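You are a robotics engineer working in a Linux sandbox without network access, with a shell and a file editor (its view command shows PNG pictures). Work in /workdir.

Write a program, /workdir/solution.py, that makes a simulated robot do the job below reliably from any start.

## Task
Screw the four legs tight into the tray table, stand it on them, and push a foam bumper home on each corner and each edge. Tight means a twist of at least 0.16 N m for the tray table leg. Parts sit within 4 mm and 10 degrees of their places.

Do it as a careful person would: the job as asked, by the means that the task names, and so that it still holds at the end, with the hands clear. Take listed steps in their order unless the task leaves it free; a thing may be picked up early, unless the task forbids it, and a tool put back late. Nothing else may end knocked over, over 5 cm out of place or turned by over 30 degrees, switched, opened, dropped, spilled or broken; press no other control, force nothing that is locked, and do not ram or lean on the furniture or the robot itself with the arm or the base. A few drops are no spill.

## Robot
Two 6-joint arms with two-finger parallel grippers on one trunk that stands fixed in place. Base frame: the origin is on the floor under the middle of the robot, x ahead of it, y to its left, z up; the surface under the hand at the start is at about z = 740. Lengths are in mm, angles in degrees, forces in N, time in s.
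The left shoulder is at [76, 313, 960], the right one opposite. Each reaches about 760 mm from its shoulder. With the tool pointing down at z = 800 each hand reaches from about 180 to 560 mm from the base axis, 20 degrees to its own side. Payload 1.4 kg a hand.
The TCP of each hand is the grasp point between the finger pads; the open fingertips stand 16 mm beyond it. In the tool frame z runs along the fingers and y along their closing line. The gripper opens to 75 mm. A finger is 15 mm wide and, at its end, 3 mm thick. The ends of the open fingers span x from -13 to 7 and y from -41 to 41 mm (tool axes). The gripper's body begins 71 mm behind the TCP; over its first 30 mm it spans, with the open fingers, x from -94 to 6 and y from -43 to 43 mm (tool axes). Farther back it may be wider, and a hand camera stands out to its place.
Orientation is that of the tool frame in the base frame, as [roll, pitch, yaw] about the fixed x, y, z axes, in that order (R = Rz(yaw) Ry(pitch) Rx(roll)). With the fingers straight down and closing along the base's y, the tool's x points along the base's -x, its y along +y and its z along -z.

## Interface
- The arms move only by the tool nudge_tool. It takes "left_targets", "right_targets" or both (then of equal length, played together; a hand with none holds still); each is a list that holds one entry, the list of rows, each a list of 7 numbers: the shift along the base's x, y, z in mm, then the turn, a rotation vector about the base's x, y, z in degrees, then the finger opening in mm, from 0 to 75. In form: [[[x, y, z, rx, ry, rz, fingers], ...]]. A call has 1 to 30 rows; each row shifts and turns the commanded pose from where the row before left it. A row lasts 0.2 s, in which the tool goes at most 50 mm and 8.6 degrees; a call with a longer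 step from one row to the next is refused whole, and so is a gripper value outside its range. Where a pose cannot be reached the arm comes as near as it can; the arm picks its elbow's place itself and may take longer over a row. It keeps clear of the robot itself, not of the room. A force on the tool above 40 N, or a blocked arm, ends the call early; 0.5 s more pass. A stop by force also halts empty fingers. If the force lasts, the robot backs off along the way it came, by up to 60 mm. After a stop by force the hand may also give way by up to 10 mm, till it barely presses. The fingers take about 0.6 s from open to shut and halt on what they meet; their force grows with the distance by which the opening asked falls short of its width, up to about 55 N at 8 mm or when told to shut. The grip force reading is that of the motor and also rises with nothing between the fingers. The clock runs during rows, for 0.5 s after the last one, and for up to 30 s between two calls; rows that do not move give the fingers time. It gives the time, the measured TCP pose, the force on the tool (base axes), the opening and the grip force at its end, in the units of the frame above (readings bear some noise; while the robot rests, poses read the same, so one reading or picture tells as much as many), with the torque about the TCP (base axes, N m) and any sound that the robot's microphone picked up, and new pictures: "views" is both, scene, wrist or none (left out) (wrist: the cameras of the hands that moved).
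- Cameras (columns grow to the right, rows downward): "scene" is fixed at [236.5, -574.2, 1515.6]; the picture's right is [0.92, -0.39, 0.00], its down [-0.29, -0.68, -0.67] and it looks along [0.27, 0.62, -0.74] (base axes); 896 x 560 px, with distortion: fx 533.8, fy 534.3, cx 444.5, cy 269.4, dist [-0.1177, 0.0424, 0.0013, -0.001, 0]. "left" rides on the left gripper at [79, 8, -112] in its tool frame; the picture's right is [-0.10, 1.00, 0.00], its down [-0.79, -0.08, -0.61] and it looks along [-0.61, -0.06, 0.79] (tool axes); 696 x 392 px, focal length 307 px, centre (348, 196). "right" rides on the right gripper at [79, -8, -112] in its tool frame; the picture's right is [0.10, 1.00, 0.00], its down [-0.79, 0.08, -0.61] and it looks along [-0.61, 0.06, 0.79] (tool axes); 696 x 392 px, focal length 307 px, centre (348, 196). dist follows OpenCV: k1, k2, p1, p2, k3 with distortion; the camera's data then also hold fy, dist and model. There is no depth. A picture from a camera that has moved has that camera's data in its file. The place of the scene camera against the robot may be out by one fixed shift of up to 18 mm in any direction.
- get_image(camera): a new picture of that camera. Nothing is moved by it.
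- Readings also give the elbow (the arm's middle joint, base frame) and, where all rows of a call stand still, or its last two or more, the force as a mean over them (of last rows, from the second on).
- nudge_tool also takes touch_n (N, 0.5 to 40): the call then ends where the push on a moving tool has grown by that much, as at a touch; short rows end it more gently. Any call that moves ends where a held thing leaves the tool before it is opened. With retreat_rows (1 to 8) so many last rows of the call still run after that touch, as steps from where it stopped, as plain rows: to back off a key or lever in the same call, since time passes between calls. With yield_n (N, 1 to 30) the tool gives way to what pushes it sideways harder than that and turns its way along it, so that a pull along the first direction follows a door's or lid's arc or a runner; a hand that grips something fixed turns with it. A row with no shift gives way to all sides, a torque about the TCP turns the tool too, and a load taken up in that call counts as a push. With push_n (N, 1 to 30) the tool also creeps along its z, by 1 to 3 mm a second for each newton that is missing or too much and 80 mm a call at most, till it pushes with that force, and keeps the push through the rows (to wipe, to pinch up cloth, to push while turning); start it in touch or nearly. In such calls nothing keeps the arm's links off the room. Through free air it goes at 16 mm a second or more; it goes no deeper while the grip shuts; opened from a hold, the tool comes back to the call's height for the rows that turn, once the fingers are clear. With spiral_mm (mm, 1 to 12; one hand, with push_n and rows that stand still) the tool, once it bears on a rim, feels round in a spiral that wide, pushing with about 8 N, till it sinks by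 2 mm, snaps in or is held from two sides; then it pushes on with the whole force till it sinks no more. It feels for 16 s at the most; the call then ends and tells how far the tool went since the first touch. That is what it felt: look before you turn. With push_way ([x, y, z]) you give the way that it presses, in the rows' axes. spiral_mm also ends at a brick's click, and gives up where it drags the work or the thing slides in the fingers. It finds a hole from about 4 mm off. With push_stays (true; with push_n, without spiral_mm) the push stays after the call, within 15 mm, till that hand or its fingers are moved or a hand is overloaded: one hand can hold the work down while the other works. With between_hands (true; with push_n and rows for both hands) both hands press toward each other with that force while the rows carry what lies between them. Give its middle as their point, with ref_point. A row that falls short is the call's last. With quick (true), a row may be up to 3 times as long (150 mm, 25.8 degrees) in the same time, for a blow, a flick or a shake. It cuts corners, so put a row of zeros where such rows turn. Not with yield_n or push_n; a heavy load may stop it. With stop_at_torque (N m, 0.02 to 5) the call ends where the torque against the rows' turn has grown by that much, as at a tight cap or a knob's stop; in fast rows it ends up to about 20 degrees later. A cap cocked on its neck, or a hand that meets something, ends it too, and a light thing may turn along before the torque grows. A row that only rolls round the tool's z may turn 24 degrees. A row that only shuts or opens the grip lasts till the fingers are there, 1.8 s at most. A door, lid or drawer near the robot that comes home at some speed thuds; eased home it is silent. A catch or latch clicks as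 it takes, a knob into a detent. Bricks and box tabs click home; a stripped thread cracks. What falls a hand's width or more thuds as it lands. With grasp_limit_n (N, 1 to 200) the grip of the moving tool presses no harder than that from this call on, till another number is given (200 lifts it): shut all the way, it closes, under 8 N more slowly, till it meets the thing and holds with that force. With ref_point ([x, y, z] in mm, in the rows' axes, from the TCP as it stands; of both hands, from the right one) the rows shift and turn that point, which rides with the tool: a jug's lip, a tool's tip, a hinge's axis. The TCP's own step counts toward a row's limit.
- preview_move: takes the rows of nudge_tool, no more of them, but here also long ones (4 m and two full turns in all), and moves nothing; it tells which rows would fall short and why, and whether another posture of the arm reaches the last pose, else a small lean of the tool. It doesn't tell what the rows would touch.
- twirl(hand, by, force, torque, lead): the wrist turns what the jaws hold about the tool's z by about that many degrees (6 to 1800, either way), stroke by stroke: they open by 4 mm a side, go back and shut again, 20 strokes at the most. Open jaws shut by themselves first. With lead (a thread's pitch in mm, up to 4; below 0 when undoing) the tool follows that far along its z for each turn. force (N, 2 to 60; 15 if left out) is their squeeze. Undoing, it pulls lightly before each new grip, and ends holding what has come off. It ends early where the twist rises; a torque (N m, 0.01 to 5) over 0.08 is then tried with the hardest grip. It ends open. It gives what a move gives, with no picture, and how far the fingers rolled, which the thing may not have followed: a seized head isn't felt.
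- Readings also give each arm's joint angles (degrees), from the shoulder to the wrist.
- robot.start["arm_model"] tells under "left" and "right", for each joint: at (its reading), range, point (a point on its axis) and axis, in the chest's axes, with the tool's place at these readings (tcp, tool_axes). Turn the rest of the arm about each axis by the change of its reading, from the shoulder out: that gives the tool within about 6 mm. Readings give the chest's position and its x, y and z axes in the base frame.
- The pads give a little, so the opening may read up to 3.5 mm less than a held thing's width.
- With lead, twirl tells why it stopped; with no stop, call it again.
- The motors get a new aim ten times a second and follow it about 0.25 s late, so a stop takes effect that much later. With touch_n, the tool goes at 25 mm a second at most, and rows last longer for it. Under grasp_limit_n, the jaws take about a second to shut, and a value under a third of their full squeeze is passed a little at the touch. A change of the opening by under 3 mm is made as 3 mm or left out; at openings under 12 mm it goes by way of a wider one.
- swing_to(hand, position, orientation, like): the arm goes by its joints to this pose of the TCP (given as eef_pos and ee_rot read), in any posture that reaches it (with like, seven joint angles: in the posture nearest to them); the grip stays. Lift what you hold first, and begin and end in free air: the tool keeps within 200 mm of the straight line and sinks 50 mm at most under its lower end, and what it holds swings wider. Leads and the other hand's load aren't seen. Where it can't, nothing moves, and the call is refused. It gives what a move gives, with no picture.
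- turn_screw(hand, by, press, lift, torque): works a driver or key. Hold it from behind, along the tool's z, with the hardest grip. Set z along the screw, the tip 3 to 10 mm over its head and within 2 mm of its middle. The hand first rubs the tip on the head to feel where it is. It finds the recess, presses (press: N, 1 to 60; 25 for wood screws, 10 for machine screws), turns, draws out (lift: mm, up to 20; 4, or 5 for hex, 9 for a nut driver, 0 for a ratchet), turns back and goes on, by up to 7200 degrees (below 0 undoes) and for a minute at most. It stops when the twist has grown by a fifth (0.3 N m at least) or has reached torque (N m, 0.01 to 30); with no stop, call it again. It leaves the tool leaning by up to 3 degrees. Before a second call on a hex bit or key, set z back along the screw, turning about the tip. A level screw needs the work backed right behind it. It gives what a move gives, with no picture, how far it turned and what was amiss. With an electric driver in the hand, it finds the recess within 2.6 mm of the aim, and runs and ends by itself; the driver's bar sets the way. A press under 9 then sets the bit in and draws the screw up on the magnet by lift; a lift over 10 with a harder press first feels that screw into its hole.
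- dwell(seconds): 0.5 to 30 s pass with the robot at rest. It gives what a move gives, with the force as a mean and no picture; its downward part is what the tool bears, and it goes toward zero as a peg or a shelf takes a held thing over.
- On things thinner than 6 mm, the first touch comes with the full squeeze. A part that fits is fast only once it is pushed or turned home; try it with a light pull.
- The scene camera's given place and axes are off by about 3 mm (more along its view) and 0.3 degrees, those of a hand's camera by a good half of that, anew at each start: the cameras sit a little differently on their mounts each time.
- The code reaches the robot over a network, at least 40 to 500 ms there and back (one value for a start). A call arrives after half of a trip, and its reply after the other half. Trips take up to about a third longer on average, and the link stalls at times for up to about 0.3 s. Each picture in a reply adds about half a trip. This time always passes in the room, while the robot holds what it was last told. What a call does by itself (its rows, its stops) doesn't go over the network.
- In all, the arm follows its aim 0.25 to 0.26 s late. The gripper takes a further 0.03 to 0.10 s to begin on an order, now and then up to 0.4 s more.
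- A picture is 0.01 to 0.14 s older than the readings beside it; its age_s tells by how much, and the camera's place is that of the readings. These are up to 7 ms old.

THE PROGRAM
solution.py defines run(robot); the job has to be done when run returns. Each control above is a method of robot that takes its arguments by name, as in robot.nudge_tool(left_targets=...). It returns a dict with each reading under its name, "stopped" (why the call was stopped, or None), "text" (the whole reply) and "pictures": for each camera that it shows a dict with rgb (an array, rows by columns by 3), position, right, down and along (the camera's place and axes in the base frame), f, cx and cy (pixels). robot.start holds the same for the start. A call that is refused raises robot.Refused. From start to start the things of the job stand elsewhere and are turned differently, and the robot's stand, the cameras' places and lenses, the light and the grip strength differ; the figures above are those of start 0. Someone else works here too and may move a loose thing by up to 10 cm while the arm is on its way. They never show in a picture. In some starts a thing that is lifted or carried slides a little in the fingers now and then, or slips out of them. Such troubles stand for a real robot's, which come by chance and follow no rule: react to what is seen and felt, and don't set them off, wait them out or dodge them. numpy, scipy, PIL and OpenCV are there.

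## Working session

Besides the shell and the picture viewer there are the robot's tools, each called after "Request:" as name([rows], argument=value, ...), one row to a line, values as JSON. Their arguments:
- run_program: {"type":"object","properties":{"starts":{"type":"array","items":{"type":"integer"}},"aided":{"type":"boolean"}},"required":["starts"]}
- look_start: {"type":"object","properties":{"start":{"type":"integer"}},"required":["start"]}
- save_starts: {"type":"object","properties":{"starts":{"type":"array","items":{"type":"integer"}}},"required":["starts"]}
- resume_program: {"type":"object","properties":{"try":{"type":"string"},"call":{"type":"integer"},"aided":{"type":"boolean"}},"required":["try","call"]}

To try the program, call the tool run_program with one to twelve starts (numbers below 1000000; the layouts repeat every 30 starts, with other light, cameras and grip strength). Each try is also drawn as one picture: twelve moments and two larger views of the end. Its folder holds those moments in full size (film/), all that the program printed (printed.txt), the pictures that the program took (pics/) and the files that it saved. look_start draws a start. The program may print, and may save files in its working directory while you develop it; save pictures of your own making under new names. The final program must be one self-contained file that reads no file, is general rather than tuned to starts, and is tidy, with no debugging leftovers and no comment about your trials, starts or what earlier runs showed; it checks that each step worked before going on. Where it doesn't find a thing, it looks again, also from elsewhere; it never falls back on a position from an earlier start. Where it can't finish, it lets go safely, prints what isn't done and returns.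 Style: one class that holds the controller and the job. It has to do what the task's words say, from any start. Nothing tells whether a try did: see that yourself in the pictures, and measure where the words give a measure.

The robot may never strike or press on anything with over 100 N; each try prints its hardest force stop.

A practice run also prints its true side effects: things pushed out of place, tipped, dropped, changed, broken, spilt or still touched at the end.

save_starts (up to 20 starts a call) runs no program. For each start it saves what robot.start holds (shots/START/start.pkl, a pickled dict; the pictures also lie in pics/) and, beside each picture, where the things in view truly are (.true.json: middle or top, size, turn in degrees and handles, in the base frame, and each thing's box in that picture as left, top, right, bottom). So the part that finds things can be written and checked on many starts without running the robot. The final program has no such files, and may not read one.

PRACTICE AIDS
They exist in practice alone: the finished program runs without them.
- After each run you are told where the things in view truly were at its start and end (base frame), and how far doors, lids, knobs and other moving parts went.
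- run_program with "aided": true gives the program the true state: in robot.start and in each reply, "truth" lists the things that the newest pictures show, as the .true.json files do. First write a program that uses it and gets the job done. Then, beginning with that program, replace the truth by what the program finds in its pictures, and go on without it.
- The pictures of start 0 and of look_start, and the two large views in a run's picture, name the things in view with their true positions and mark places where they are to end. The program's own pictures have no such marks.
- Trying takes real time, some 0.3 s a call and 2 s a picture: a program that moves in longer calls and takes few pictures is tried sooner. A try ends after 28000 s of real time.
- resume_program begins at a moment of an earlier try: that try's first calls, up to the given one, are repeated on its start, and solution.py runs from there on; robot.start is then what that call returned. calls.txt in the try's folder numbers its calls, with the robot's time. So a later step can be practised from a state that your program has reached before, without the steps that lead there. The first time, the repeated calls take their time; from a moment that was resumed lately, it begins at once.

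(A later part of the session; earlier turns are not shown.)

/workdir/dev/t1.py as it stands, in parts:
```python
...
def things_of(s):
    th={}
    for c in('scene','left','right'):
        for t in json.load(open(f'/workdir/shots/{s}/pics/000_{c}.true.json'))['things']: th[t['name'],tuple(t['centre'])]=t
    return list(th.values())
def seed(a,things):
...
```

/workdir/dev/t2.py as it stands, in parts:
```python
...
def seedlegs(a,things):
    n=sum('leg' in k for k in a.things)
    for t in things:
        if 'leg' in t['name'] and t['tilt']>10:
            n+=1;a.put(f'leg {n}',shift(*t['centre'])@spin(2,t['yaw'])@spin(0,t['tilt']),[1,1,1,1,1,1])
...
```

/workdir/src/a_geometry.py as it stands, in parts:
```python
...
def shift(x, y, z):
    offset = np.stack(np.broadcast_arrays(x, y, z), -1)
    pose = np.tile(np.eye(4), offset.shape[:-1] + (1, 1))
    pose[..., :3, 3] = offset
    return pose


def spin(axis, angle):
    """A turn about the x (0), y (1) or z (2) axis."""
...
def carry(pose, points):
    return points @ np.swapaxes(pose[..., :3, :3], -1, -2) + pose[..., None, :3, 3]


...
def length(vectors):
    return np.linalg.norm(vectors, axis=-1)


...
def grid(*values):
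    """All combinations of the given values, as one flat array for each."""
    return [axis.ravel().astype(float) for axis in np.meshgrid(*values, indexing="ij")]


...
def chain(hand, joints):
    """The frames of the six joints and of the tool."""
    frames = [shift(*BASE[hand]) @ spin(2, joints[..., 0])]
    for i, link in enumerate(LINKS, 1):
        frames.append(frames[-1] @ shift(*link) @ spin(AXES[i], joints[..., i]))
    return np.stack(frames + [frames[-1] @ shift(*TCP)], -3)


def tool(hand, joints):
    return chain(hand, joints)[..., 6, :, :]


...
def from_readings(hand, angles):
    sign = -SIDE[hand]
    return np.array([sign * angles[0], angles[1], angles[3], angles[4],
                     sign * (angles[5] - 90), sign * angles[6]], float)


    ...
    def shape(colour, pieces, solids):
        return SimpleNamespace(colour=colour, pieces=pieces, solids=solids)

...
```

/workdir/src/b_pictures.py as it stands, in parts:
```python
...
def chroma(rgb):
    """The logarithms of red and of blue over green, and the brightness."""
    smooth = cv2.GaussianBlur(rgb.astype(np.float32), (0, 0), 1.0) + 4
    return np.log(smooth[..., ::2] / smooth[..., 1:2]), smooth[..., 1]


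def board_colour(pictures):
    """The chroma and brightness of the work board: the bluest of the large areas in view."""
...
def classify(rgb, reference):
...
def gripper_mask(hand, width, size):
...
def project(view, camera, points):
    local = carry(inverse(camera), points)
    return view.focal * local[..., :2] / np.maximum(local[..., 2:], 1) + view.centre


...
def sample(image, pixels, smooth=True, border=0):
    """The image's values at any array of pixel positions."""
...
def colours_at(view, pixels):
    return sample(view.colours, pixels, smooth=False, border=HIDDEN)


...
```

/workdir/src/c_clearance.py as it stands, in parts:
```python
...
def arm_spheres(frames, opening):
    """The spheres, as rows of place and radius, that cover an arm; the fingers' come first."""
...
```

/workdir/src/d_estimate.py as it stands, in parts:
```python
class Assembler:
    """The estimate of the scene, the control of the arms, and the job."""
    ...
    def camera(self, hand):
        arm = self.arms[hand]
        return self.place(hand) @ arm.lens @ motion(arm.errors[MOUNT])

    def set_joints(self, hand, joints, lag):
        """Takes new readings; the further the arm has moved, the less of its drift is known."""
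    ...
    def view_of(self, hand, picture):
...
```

View /workdir/pics/a.png

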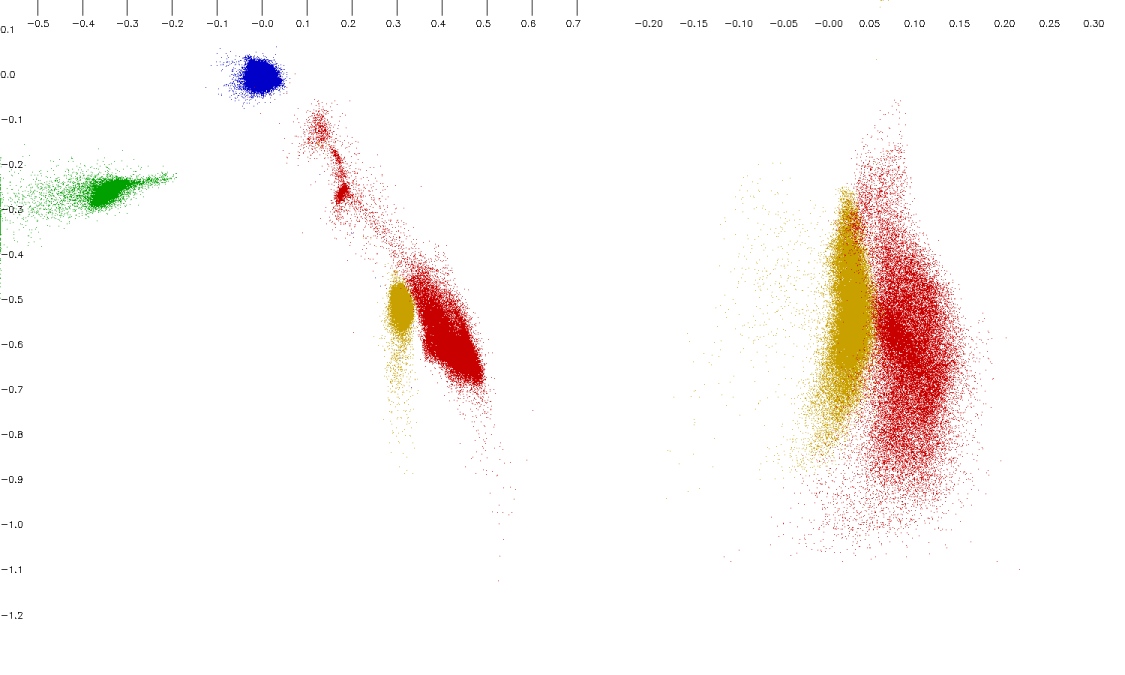

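```bash
cd /workdir; cat > dev/t3.py <<'E'
from t1 import *
out=[]
for s in range(30):
    st=pickle.load(open(f'shots/{s}/start.pkl','rb'));line=f'{s:2d}'
    for h in HANDS:
        rgb=st['pictures'][h]['rgb'];ref=board_colour([rgb]);t,g=chroma(rgb);t=t-ref[0];c=classify(rgb,ref)
        def pk(m):
            if m.sum()<1500: return np.full(2,np.nan)
            H=ndimage.gaussian_filter(np.histogram2d(*t[m].T,bins=200,range=((-1,1),)*2)[0],1.2);return np.array(np.unravel_index(H.argmax(),H.shape))*.01-.995
        line+=f' | {ref[0]} {ref[1]:.0f} n{(c==BLUE).sum()//1000:3d} tray {pk(c==WOOD)} leg {np.median(t[c==LEG_WOOD],0) if (c==LEG_WOOD).sum()>500 else ""} foam {pk(c==FOAM)}'
    print(line)
E
timeout 500 python3 dev/t3.py
```

```text
 0 | [-0.02  0.08] 116 n 25 tray [ 0.31 -0.52] leg [ 0.39 -0.57] foam [-0.31 -0.24] | [-0.05  0.08] 82 n 53 tray [ 0.31 -0.52] leg [ 0.41 -0.61] foam [-0.32 -0.24]
 1 | [-0.06  0.08] 81 n 21 tray [ 0.33 -0.52] leg [ 0.43 -0.59] foam [-0.32 -0.28] | [-0.1  0.1] 70 n 56 tray [ 0.33 -0.52] leg [ 0.41 -0.56] foam [-0.32 -0.27]
 2 | [-0.08  0.05] 78 n 39 tray [ 0.32 -0.51] leg [ 0.42 -0.56] foam [-0.35 -0.27] | [-0.11  0.06] 78 n 46 tray [ 0.33 -0.51] leg [ 0.44 -0.6 ] foam [-0.33 -0.26]
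 3 | [-0.12  0.19] 90 n 22 tray [ 0.32 -0.52] leg [ 0.39 -0.56] foam [-0.33 -0.26] | [-0.08  0.16] 83 n 66 tray [ 0.31 -0.52] leg [ 0.41 -0.57] foam [-0.35 -0.27]
 4 | [-0.14  0.14] 93 n 65 tray [ 0.32 -0.52] leg [ 0.43 -0.62] foam [-0.33 -0.24] | [-0.11  0.12] 109 n 56 tray [ 0.31 -0.52] leg [ 0.42 -0.57] foam [-0.34 -0.27]
 5 | [-0.1   0.09] 86 n 38 tray [ 0.32 -0.51] leg [ 0.41 -0.6 ] foam [-0.34 -0.24] | [-0.03  0.07] 75 n 53 tray [ 0.31 -0.52] leg [ 0.38 -0.6 ] foam [-0.35 -0.27]
 6 | [-0.19  0.18] 72 n 47 tray [ 0.33 -0.51] leg [ 0.43 -0.55] foam [-0.34 -0.27] | [-0.15  0.16] 80 n 40 tray [ 0.32 -0.49] leg [ 0.4  -0.56] foam [-0.34 -0.27]
 7 | [-0.06 -0.01] 75 n 44 tray [ 0.31 -0.52] leg [ 0.41 -0.58] foam [-0.35 -0.27] | [-0.07  0.05] 78 n 50 tray [ 0.31 -0.52] leg [ 0.43 -0.62] foam [-0.34 -0.28]
 8 | [-0.16  0.15] 79 n 50 tray [ 0.32 -0.51] leg [ 0.42 -0.6 ] foam [-0.34 -0.26] | [-0.15  0.15] 87 n 51 tray [ 0.32 -0.49] leg [ 0.42 -0.58] foam [-0.34 -0.26]
 9 | [-0.12  0.14] 91 n 27 tray [ 0.31 -0.52] leg [ 0.39 -0.56] foam [-0.32 -0.24] | [-0.12  0.11] 107 n 64 tray [ 0.31 -0.52] leg [ 0.41 -0.57] foam [-0.33 -0.26]
10 | [-0.09  0.1 ] 70 n 43 tray [ 0.33 -0.52] leg [ 0.4  -0.55] foam [-0.34 -0.27] | [-0.06  0.05] 86 n 48 tray [ 0.32 -0.51] leg [ 0.4  -0.55] foam [-0.33 -0.27]
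11 | [-0.07  0.08] 117 n 42 tray [ 0.31 -0.52] leg [ 0.41 -0.62] foam [-0.31 -0.24] | [-0.11  0.12] 96 n 48 tray [ 0.31 -0.52] leg [ 0.43 -0.61] foam [-0.33 -0.26]
12 | [-0.13  0.14] 89 n 57 tray [ 0.31 -0.52] leg [ 0.41 -0.62] foam [-0.34 -0.24] | [-0.13  0.11] 90 n 50 tray [ 0.32 -0.52] leg [ 0.45 -0.61] foam [-0.31 -0.24]
13 | [-0.13  0.11] 99 n 58 tray [ 0.31 -0.52] leg [ 0.4  -0.59] foam [-0.34 -0.26] | [-0.11  0.11] 106 n 55 tray [ 0.31 -0.52] leg [ 0.4  -0.53] foam [-0.33 -0.26]
14 | [-0.12  0.16] 81 n 63 tray [ 0.32 -0.51] leg [ 0.42 -0.61] foam [-0.35 -0.26] | [-0.12  0.15] 74 n 69 tray [ 0.32 -0.52] leg [ 0.4  -0.59] foam [-0.34 -0.27]
15 | [-0.15  0.15] 89 n 25 tray [ 0.33 -0.52] leg [ 0.4  -0.51] foam [-0.31 -0.26] | [-0.16  0.17] 92 n 67 tray [ 0.32 -0.52] leg [ 0.39 -0.53] foam [-0.34 -0.27]
16 | [-0.09  0.06] 89 n 42 tray [ 0.32 -0.52] leg [ 0.41 -0.59] foam [-0.33 -0.24] | [-0.11  0.09] 82 n 59 tray [ 0.32 -0.52] leg [ 0.41 -0.54] foam [-0.35 -0.27]
17 | [-0.08  0.06] 86 n 26 tray [ 0.32 -0.53] leg [ 0.38 -0.61] foam [-0.33 -0.24] | [-0.04  0.04] 79 n 65 tray [ 0.31 -0.52] leg [ 0.4 -0.6] foam [-0.35 -0.27]
18 | [-0.15  0.11] 76 n 64 tray [ 0.32 -0.52] leg [ 0.42 -0.49] foam [-0.33 -0.26] | [-0.12  0.09] 68 n 56 tray [ 0.32 -0.52] leg [ 0.44 -0.57] foam [-0.33 -0.27]
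19 | [-0.07  0.06] 98 n 19 tray [ 0.31 -0.52] leg [ 0.4  -0.58] foam [-0.31 -0.24] | [-0.05  0.07] 97 n 40 tray [ 0.31 -0.52] leg [ 0.4  -0.52] foam [-0.32 -0.23]
20 | [-0.11  0.04] 76 n 44 tray [ 0.32 -0.52] leg [ 0.39 -0.55] foam [-0.35 -0.27] | [-0.12  0.06] 72 n 39 tray [ 0.33 -0.52] leg [ 0.4  -0.56] foam [-0.34 -0.27]
21 | [-0.1   0.11] 74 n 44 tray [ 0.32 -0.49] leg [ 0.41 -0.54] foam [-0.35 -0.26] | [-0.17  0.15] 67 n 47 tray [ 0.33 -0.51] leg [ 0.41 -0.54] foam [-0.34 -0.27]
22 | [-0.15  0.12] 88 n 49 tray [ 0.32 -0.52] leg [ 0.41 -0.59] foam [-0.34 -0.26] | [-0.12  0.12] 92 n 45 tray [ 0.31 -0.51] leg [ 0.4  -0.57] foam [-0.34 -0.26]
23 | [-0.15  0.12] 79 n 55 tray [ 0.32 -0.52] leg [ 0.42 -0.57] foam [-0.34 -0.26] | [-0.18  0.16] 87 n 57 tray [ 0.32 -0.51] leg [ 0.42 -0.55] foam [-0.33 -0.27]
24 | [-0.06  0.09] 102 n 25 tray [ 0.33 -0.52] leg [ 0.41 -0.6 ] foam [-0.32 -0.26] | [-0.08  0.1 ] 89 n 66 tray [ 0.33 -0.52] leg [ 0.41 -0.54] foam [-0.33 -0.27]
25 | [-0.11  0.14] 86 n 63 tray [ 0.32 -0.52] leg [ 0.43 -0.53] foam [-0.32 -0.24] | [-0.14  0.17] 72 n 47 tray [ 0.32 -0.52] leg [ 0.44 -0.6 ] foam [-0.33 -0.26]
26 | [-0.11  0.1 ] 110 n 22 tray [ 0.31 -0.52] leg [ 0.42 -0.59] foam [-0.31 -0.24] | [-0.13  0.16] 96 n 67 tray [ 0.32 -0.52] leg [ 0.41 -0.61] foam [-0.32 -0.26]
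27 | [-0.15  0.12] 117 n 58 tray [ 0.31 -0.51] leg [ 0.41 -0.58] foam [-0.33 -0.24] | [-0.12  0.12] 94 n 48 tray [ 0.32 -0.52] leg [ 0.43 -0.6 ] foam [-0.31 -0.26]
28 | [-0.1  0.1] 78 n 39 tray [ 0.31 -0.49] leg [ 0.42 -0.6 ] foam [-0.35 -0.26] | [-0.11  0.11] 83 n 51 tray [ 0.32 -0.49] leg [ 0.41 -0.59] foam [-0.33 -0.26]
29 | [-0.09  0.11] 76 n 36 tray [ 0.31 -0.52] leg [ 0.42 -0.63] foam [-0.34 -0.24] | [-0.07  0.12] 97 n 64 tray [ 0.31 -0.52] leg [ 0.43 -0.62] foam [-0.35 -0.28]
```

```bash
cd /workdir; cat > dev/t4.py <<'E'
from t2 import *
ims=[]
for s in (16,22):
    log=pickle.load(open(f'runs/006_start{s}/log.pkl','rb'))
    lf=[t for e in log for t in e.get('truth',[]) if 'leaf' in t['name']];print(lf[:1])
    if not lf: continue
    M=shift(*lf[0]['centre'][:2],740)@spin(2,lf[0]['yaw']+90)
    a=Assembler(SimpleNamespace(start=log[0]));seed(a,things_of(s));seedlegs(a,things_of(s));k=0;best=[]
    for i,e in enumerate(log):
        if 'qc' not in e: continue
        for h in HANDS:
            q=from_readings(h,e[h+'_joint angles'])
            if h==e.get('hand'): a.set_joints(h,q,e['qc'][h]-q);a.arms[h].width=e[h+'_grip_width']
        for h,p in e['pictures'].items():
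            if h=='scene': continue
            v=a.view_of(h,p);sup=a.fit(v,list(a.things));k+=1
            P=carry(M,np.array([[-96,-210,0],[-96,210,0],[0,210,265],[0,-210,265.]]));px=project(v,a.camera(h),P)
            im=p['rgb'][...,::-1].copy();m=np.zeros(im.shape[:2],np.uint8);cv2.fillPoly(m,[np.clip(px,-3000,3000).astype(np.int32)],1);m[v.colours==HIDDEN]=0
            cv2.polylines(im,[np.clip(px,-3000,3000).astype(np.int32)],True,(0,0,255),1)
            for z in ([[110,-400,905],[110,400,905]],[[140,-400,905],[140,400,905]],[[140,-400,860],[140,400,860]]):
                L=np.linspace(*np.array(z,float),80);
                for u in project(v,a.camera(h),L): cv2.circle(im,tuple(np.clip(u,-999,999).astype(int)),1,(0,255,255),-1)
            if ((P-a.camera(h)[:3,3])@a.camera(h)[:3,2]).min()>20 and k%48>4: best.append((m.sum(),k,im))
            if m.sum()>20000 and k%3==0:
                t,g=chroma(p['rgb']);t=t-a.arms[h].reference[0];g=g/a.arms[h].reference[1];w=(m>0)&(g>np.percentile(g[m>0],50));d=(m==0)&(v.colours==OTHER_COLOUR)&(g>1.3)
                print(np.median(t[w],0),np.median(g[w]).round(2),np.median(p['rgb'][w],0),'desk',np.median(t[d],0),np.median(g[d]).round(2))
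    best.sort(key=lambda b:-b[0]);ims+=[best[0][2],best[5][2]]
cv2.imwrite('pics/a.png',np.vstack([np.hstack(ims[i:i+2]) for i in range(0,len(ims),2)]))
E
timeout 500 python3 dev/t4.py
```

```text
[{'name': 'tray table leaflet', 'centre': [719.0, -122.0, 873.0], 'size': [420.0, 193.0, 265.0], 'yaw': -96.0, 'tilt': 0, 'foot_top_z': [740.0, 1005.0]}]
[ 0.15 -0.17] 1.9 [186. 175. 156.] desk [ 0.17 -0.25] 1.39
[ 0.14 -0.16] 2.17 [212. 202. 183.] desk [ 0.17 -0.25] 1.43
[ 0.15 -0.16] 2.1 [204. 193. 175.] desk [ 0.15 -0.24] 1.5
[ 0.14 -0.15] 2.13 [207. 197. 179.] desk [ 0.16 -0.24] 1.47
[ 0.14 -0.15] 2.36 [228. 218. 199.] desk [ 0.16 -0.27] 1.48
[ 0.15 -0.17] 1.91 [187. 176. 157.] desk [ 0.17 -0.25] 1.4
[ 0.14 -0.15] 2.24 [215. 205. 187.] desk [ 0.17 -0.25] 1.4
[ 0.14 -0.14] 2.34 [225. 215. 196.] desk [ 0.12 -0.25] 1.74
[ 0.14 -0.15] 2.35 [199. 194. 182.] desk [ 0.17 -0.25] 1.49
[ 0.15 -0.17] 2.16 [185. 180. 165.] desk [ 0.16 -0.26] 1.42
[ 0.14 -0.17] 1.97 [168. 162. 149.] desk [ 0.17 -0.25] 1.43
[ 0.14 -0.16] 2.46 [210. 205. 193.] desk [ 0.17 -0.25] 1.53
[ 0.14 -0.16] 2.15 [183. 178. 164.] desk [ 0.17 -0.25] 1.39
[ 0.14 -0.15] 2.5 [212. 207. 194.] desk [ 0.13 -0.26] 1.6
[{'name': 'tray table leaflet', 'centre': [710.0, 101.0, 873.0], 'size': [420.0, 193.0, 265.0], 'yaw': -87.0, 'tilt': 0, 'foot_top_z': [740.0, 1005.0]}]
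[ 0.15 -0.17] 3.03 [238. 239. 229.] desk [ 0.17 -0.24] 1.99
[ 0.15 -0.18] 2.65 [209. 209. 197.] desk [ 0.16 -0.24] 1.93
[ 0.14 -0.15] 3.02 [235. 238. 231.] desk [ 0.15 -0.22] 1.98
[ 0.14 -0.15] 2.99 [231. 234. 228.] desk [ 0.15 -0.24] 1.94
[ 0.14 -0.15] 2.99 [232. 235. 228.] desk [ 0.17 -0.25] 1.85
[ 0.14 -0.15] 3.09 [240. 242. 235.] desk [ 0.14 -0.24] 1.91
[ 0.15 -0.18] 2.42 [191. 191. 181.] desk [ 0.16 -0.24] 1.83
[ 0.14 -0.15] 3.01 [236. 238. 231.] desk [ 0.17 -0.24] 1.91
[ 0.14 -0.15] 2.98 [230. 234. 228.] desk [ 0.16 -0.25] 1.71
[ 0.15 -0.17] 2.68 [209. 211. 202.] desk [ 0.16 -0.24] 1.82
[ 0.13 -0.14] 3.04 [235. 239. 235.] desk [ 0.14 -0.25] 2.25
[ 0.13 -0.14] 2.67 [250. 248. 244.] desk [ 0.16 -0.25] 1.6
[ 0.13 -0.13] 2.79 [255. 255. 254.] desk [ 0.16 -0.25] 1.78
[ 0.14 -0.15] 2.55 [237. 234. 227.] desk [ 0.16 -0.23] 1.73
[ 0.14 -0.17] 2.46 [231. 226. 216.] desk [ 0.16 -0.24] 1.76
[ 0.13 -0.13] 2.79 [255. 255. 254.] desk [ 0.15 -0.25] 1.85
[ 0.13 -0.15] 2.41 [224. 223. 218.] desk [ 0.11 -0.22] 1.71
[ 0.13 -0.14] 2.6 [240. 239. 236.] desk [ 0.13 -0.24] 1.71
[ 0.13 -0.14] 2.72 [252. 251. 246.] desk [ 0.16 -0.25] 1.62
[ 0.13 -0.13] 2.76 [254. 253. 251.] desk [ 0.13 -0.25] 1.86/workdir/dev/t4.py:27: RuntimeWarning: overflow encountered in scalar negative
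  best.sort(key=lambda b:-b[0]);ims+=[best[0][2],best[5][2]]
```

View /workdir/pics/a.png

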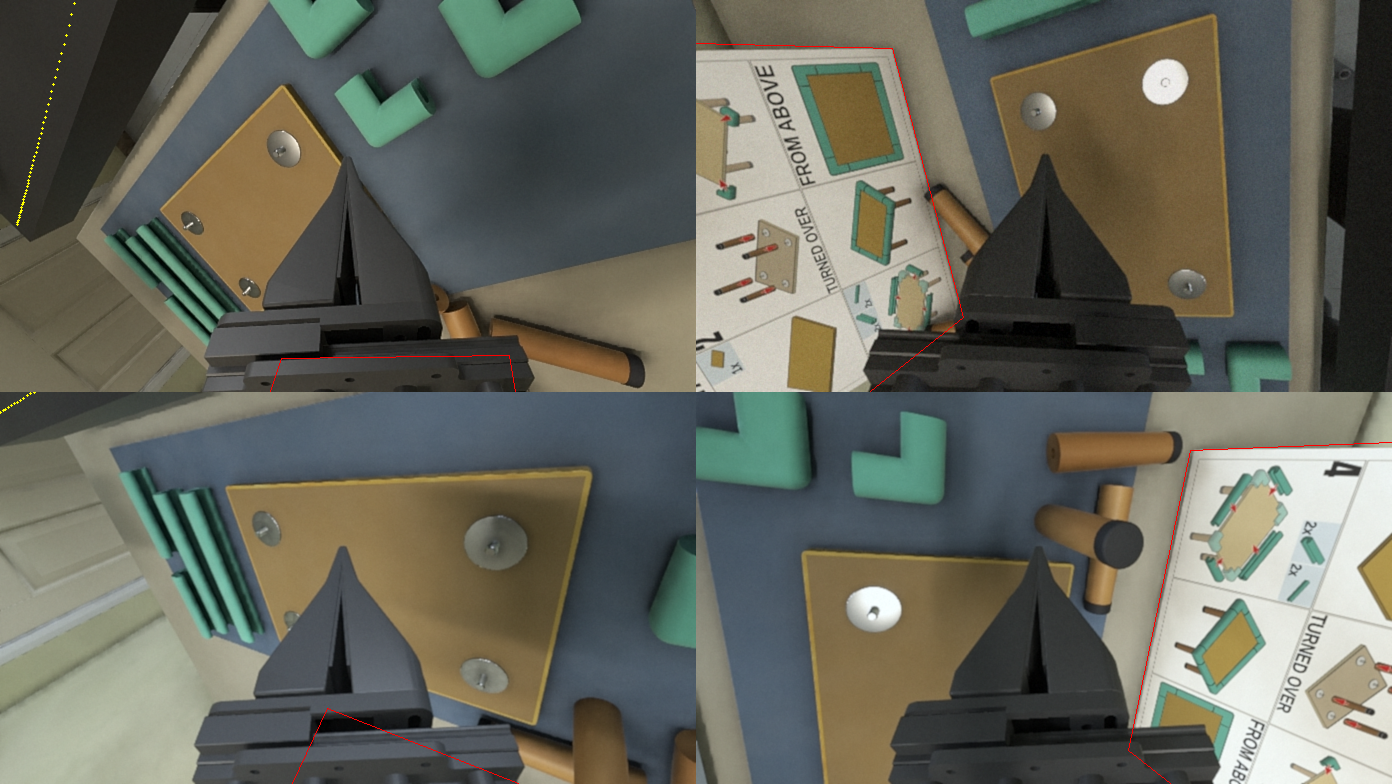

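```bash
cd /workdir; cat > dev/t5.py <<'E'
from t2 import *
xs,zs=grid(np.arange(60,230,3),np.arange(780,960,3));acc=np.zeros(len(xs));cnt=np.zeros(len(xs))
for s in (16,22):
    log=pickle.load(open(f'runs/006_start{s}/log.pkl','rb'))
    a=Assembler(SimpleNamespace(start=log[0]));seed(a,things_of(s));seedlegs(a,things_of(s));k=0
    for i,e in enumerate(log):
        if 'qc' not in e: continue
        for h in HANDS:
            q=from_readings(h,e[h+'_joint angles'])
            if h==e.get('hand'): a.set_joints(h,q,e['qc'][h]-q);a.arms[h].width=e[h+'_grip_width']
        for h,p in e['pictures'].items():
            if h=='scene': continue
            v=a.view_of(h,p);sup=a.fit(v,list(a.things));k+=1
            if k%48<5: continue
            t,g=chroma(p['rgb']);g=g/a.arms[h].reference[1]
            P=np.stack(np.broadcast_arrays(xs[:,None],np.arange(-350,351,25.)[None],zs[:,None]),-1);px=project(v,a.camera(h),P)
            ok=(colours_at(v,px)!=HIDDEN)&((P-a.camera(h)[:3,3])@a.camera(h)[:3,2]>30);acc+=((sample(g,px)>1.0)&ok|(colours_at(v,px)==BLUE)&ok&(sample(g,px)>.7)).sum(1);cnt+=ok.sum(1)
r=(acc/(cnt+1)).reshape(-1,60);print('   ',np.arange(60,230,3)[14:48:2])
for j in range(58,0,-3): print(780+3*j,(r[14:48:2,j]*100).round().astype(int))
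E
timeout 500 python3 dev/t5.py
cat > dev/t6.py <<'E'
from t1 import *
st=pickle.load(open('shots/0/start.pkl','rb'));a=Assembler(SimpleNamespace(start=st))
rng=np.random.default_rng(0)
q=np.stack(grid((-30,-15,0,15,30),(0,15,30),(60,75,90),(45,60,80),(-40,-20,0,20,40),(-100,-60,-30,0,30,60,100)),-1)
x,y=grid(np.arange(190,800,30),np.arange(-520,660,30));P=np.c_[x,y,0*x+760];P=P[(x<700)|(y>-150)]
P=np.vstack([P,np.stack(grid([720,800],np.arange(-330,380,50),[880]),-1)])
vis={}
H=tool('left',q);sp=arm_spheres(chain('left',q),0.)
ok=((sp[...,2]-sp[...,3])[:,list(range(34))+list(range(46,sp.shape[1]))].min(1)>935)&(H[:,2,3]<1080)&((sp[...,1]-sp[...,3]).min(1)>40)&((sp[...,0]+sp[...,3]).max(1)<560)&(H[:,0,3]>240)
q=q[ok];print(len(q))
for h in HANDS:
    qq=q*([1]*6 if h=='left' else [-1,1,1,1,-1,-1]);C=tool(h,qq)@a.arms[h].lens
    v=SimpleNamespace(focal=306.7,centre=np.array([347.5,195.5]),colours=np.where(ndimage.binary_dilation(np.pad(gripper_mask(h,0,(392,696))[1:-1,1:-1],1,constant_values=True),iterations=14),HIDDEN,0).astype(np.uint8))
    px=project(v,C,P);d=P-C[:,None,:3,3];vis[h]=(colours_at(v,px)!=HIDDEN)*np.clip((520/length(d))**2,0,1)
V=vis['left']+vis['right'];ch=[]
def val(c,ch): return (1-np.exp(-c/1.0)).sum(-1)
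for it in range(15):
    if len(ch)==5: ch.pop(0)
    c=V[ch].sum(0) if ch else 0
    div=sum(np.exp(-length((q-q[k])/[60,60,60,40,30,70])**2) for k in ch) if ch else 0
    ch.append(int(np.argmax(val(c+V,ch)-25*div)))
print(q[ch],tool('left',q[ch])[:,:3,3]);c=(V[ch]>0).sum(0)+((vis['left'][ch]>0)&(vis['right'][ch]>0)).sum(0)
for xx in np.arange(790,180,-60): print(xx,''.join(str(min(9,c[(P[:,0]==xx)&(P[:,1]==yy)].sum())) for yy in np.arange(-520,660,30)[::-1]))
E
timeout 300 python3 dev/t6.py
```

```text
    [102 108 114 120 126 132 138 144 150 156 162 168 174 180 186 192 198]
954 [48 47 45 43 42 41 39 38 33 31 30 30 27 28 25 26 28]
945 [41 40 39 36 36 33 31 30 29 30 28 26 24 22 22 24 25]
936 [37 36 34 33 31 31 29 29 27 25 24 22 22 22 21 23 24]
927 [35 34 33 29 29 29 28 27 23 22 22 20 20 18 18 21 24]
918 [29 29 28 27 27 25 23 22 21 19 18 17 14 13 15 18 23]
909 [28 27 27 25 23 20 18 17 16 15 14 13 11 12 15 18 23]
900 [22 21 20 19 18 15 14 14 14 12 11 11 10 11 14 19 24]
891 [20 18 17 16 15 14 14 12 11 10 10  9  9 10 13 19 23]
882 [17 16 15 15 13 13 12 11 10 10  9  8  8  9 14 19 24]
873 [17 16 14 13 12 12 11 10  9  9  8  7  7  9 14 21 27]
864 [16 15 13 12 12 11 10 10  9  8  7  6  4  6 12 21 32]
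855 [14 13 12 11 10 10  9  8  7  6  0  0  2  8 17 25 36]
846 [13 12 11 10  9  8  6  4  1  0  0  0  3 10 22 34 44]
837 [11 10  9  6  5  4  1  0  0  0  0  0  4 15 27 41 54]
828 [ 7  6  6  4  2  1  0  0  0  0  0  1  8 22 39 54 64]
819 [ 6  4  2  1  1  0  0  0  0  0  0  1 12 32 52 67 72]
810 [ 2  1  1  0  0  0  0  0  0  0  0  3 25 53 68 73 77]
801 [ 1  1  0  0  0  0  0  0  0  0  0 18 56 66 73 76 83]
792 [ 0  0  0  0  0  0  0  0  0  0 12 50 60 71 75 83 90]
783 [ 0  0  0  0  0  0  0  1  2 23 46 54 67 72 83 90 93]
1404
[[  30.   15.   90.   80.   20.   60.]
 [ -30.   30.   60.   80.  -40.  100.]
 [ -30.    0.   90.   80.    0.    0.]
 [ -15.   30.   75.   80.  -40. -100.]
 [  15.   15.   90.   80.   40.  -60.]] [[ 328.08  430.45  969.09]
 [ 506.47  203.99 1079.05]
 [ 288.11  168.3  1039.71]
 [ 457.54  269.78  954.14]
 [ 388.07  247.02 1035.24]]
790 2233334444444334455554445550000000000000
730 2233334445554444445554445550000000000000
670 3233334555555555444544445544555555555433
610 3344456666544445555644446555554344666654
550 3344555666554333333346653333343355666655
490 3355555565554333455534434555333455565555
430 4445555554455544555545555555544454455555
370 4444444544455555555555455555556555445544
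310 4444444444555554455554445555445555444444
250 4444445444444544444544445444445444444554
190 1233344444444443344333333444344444444543
```

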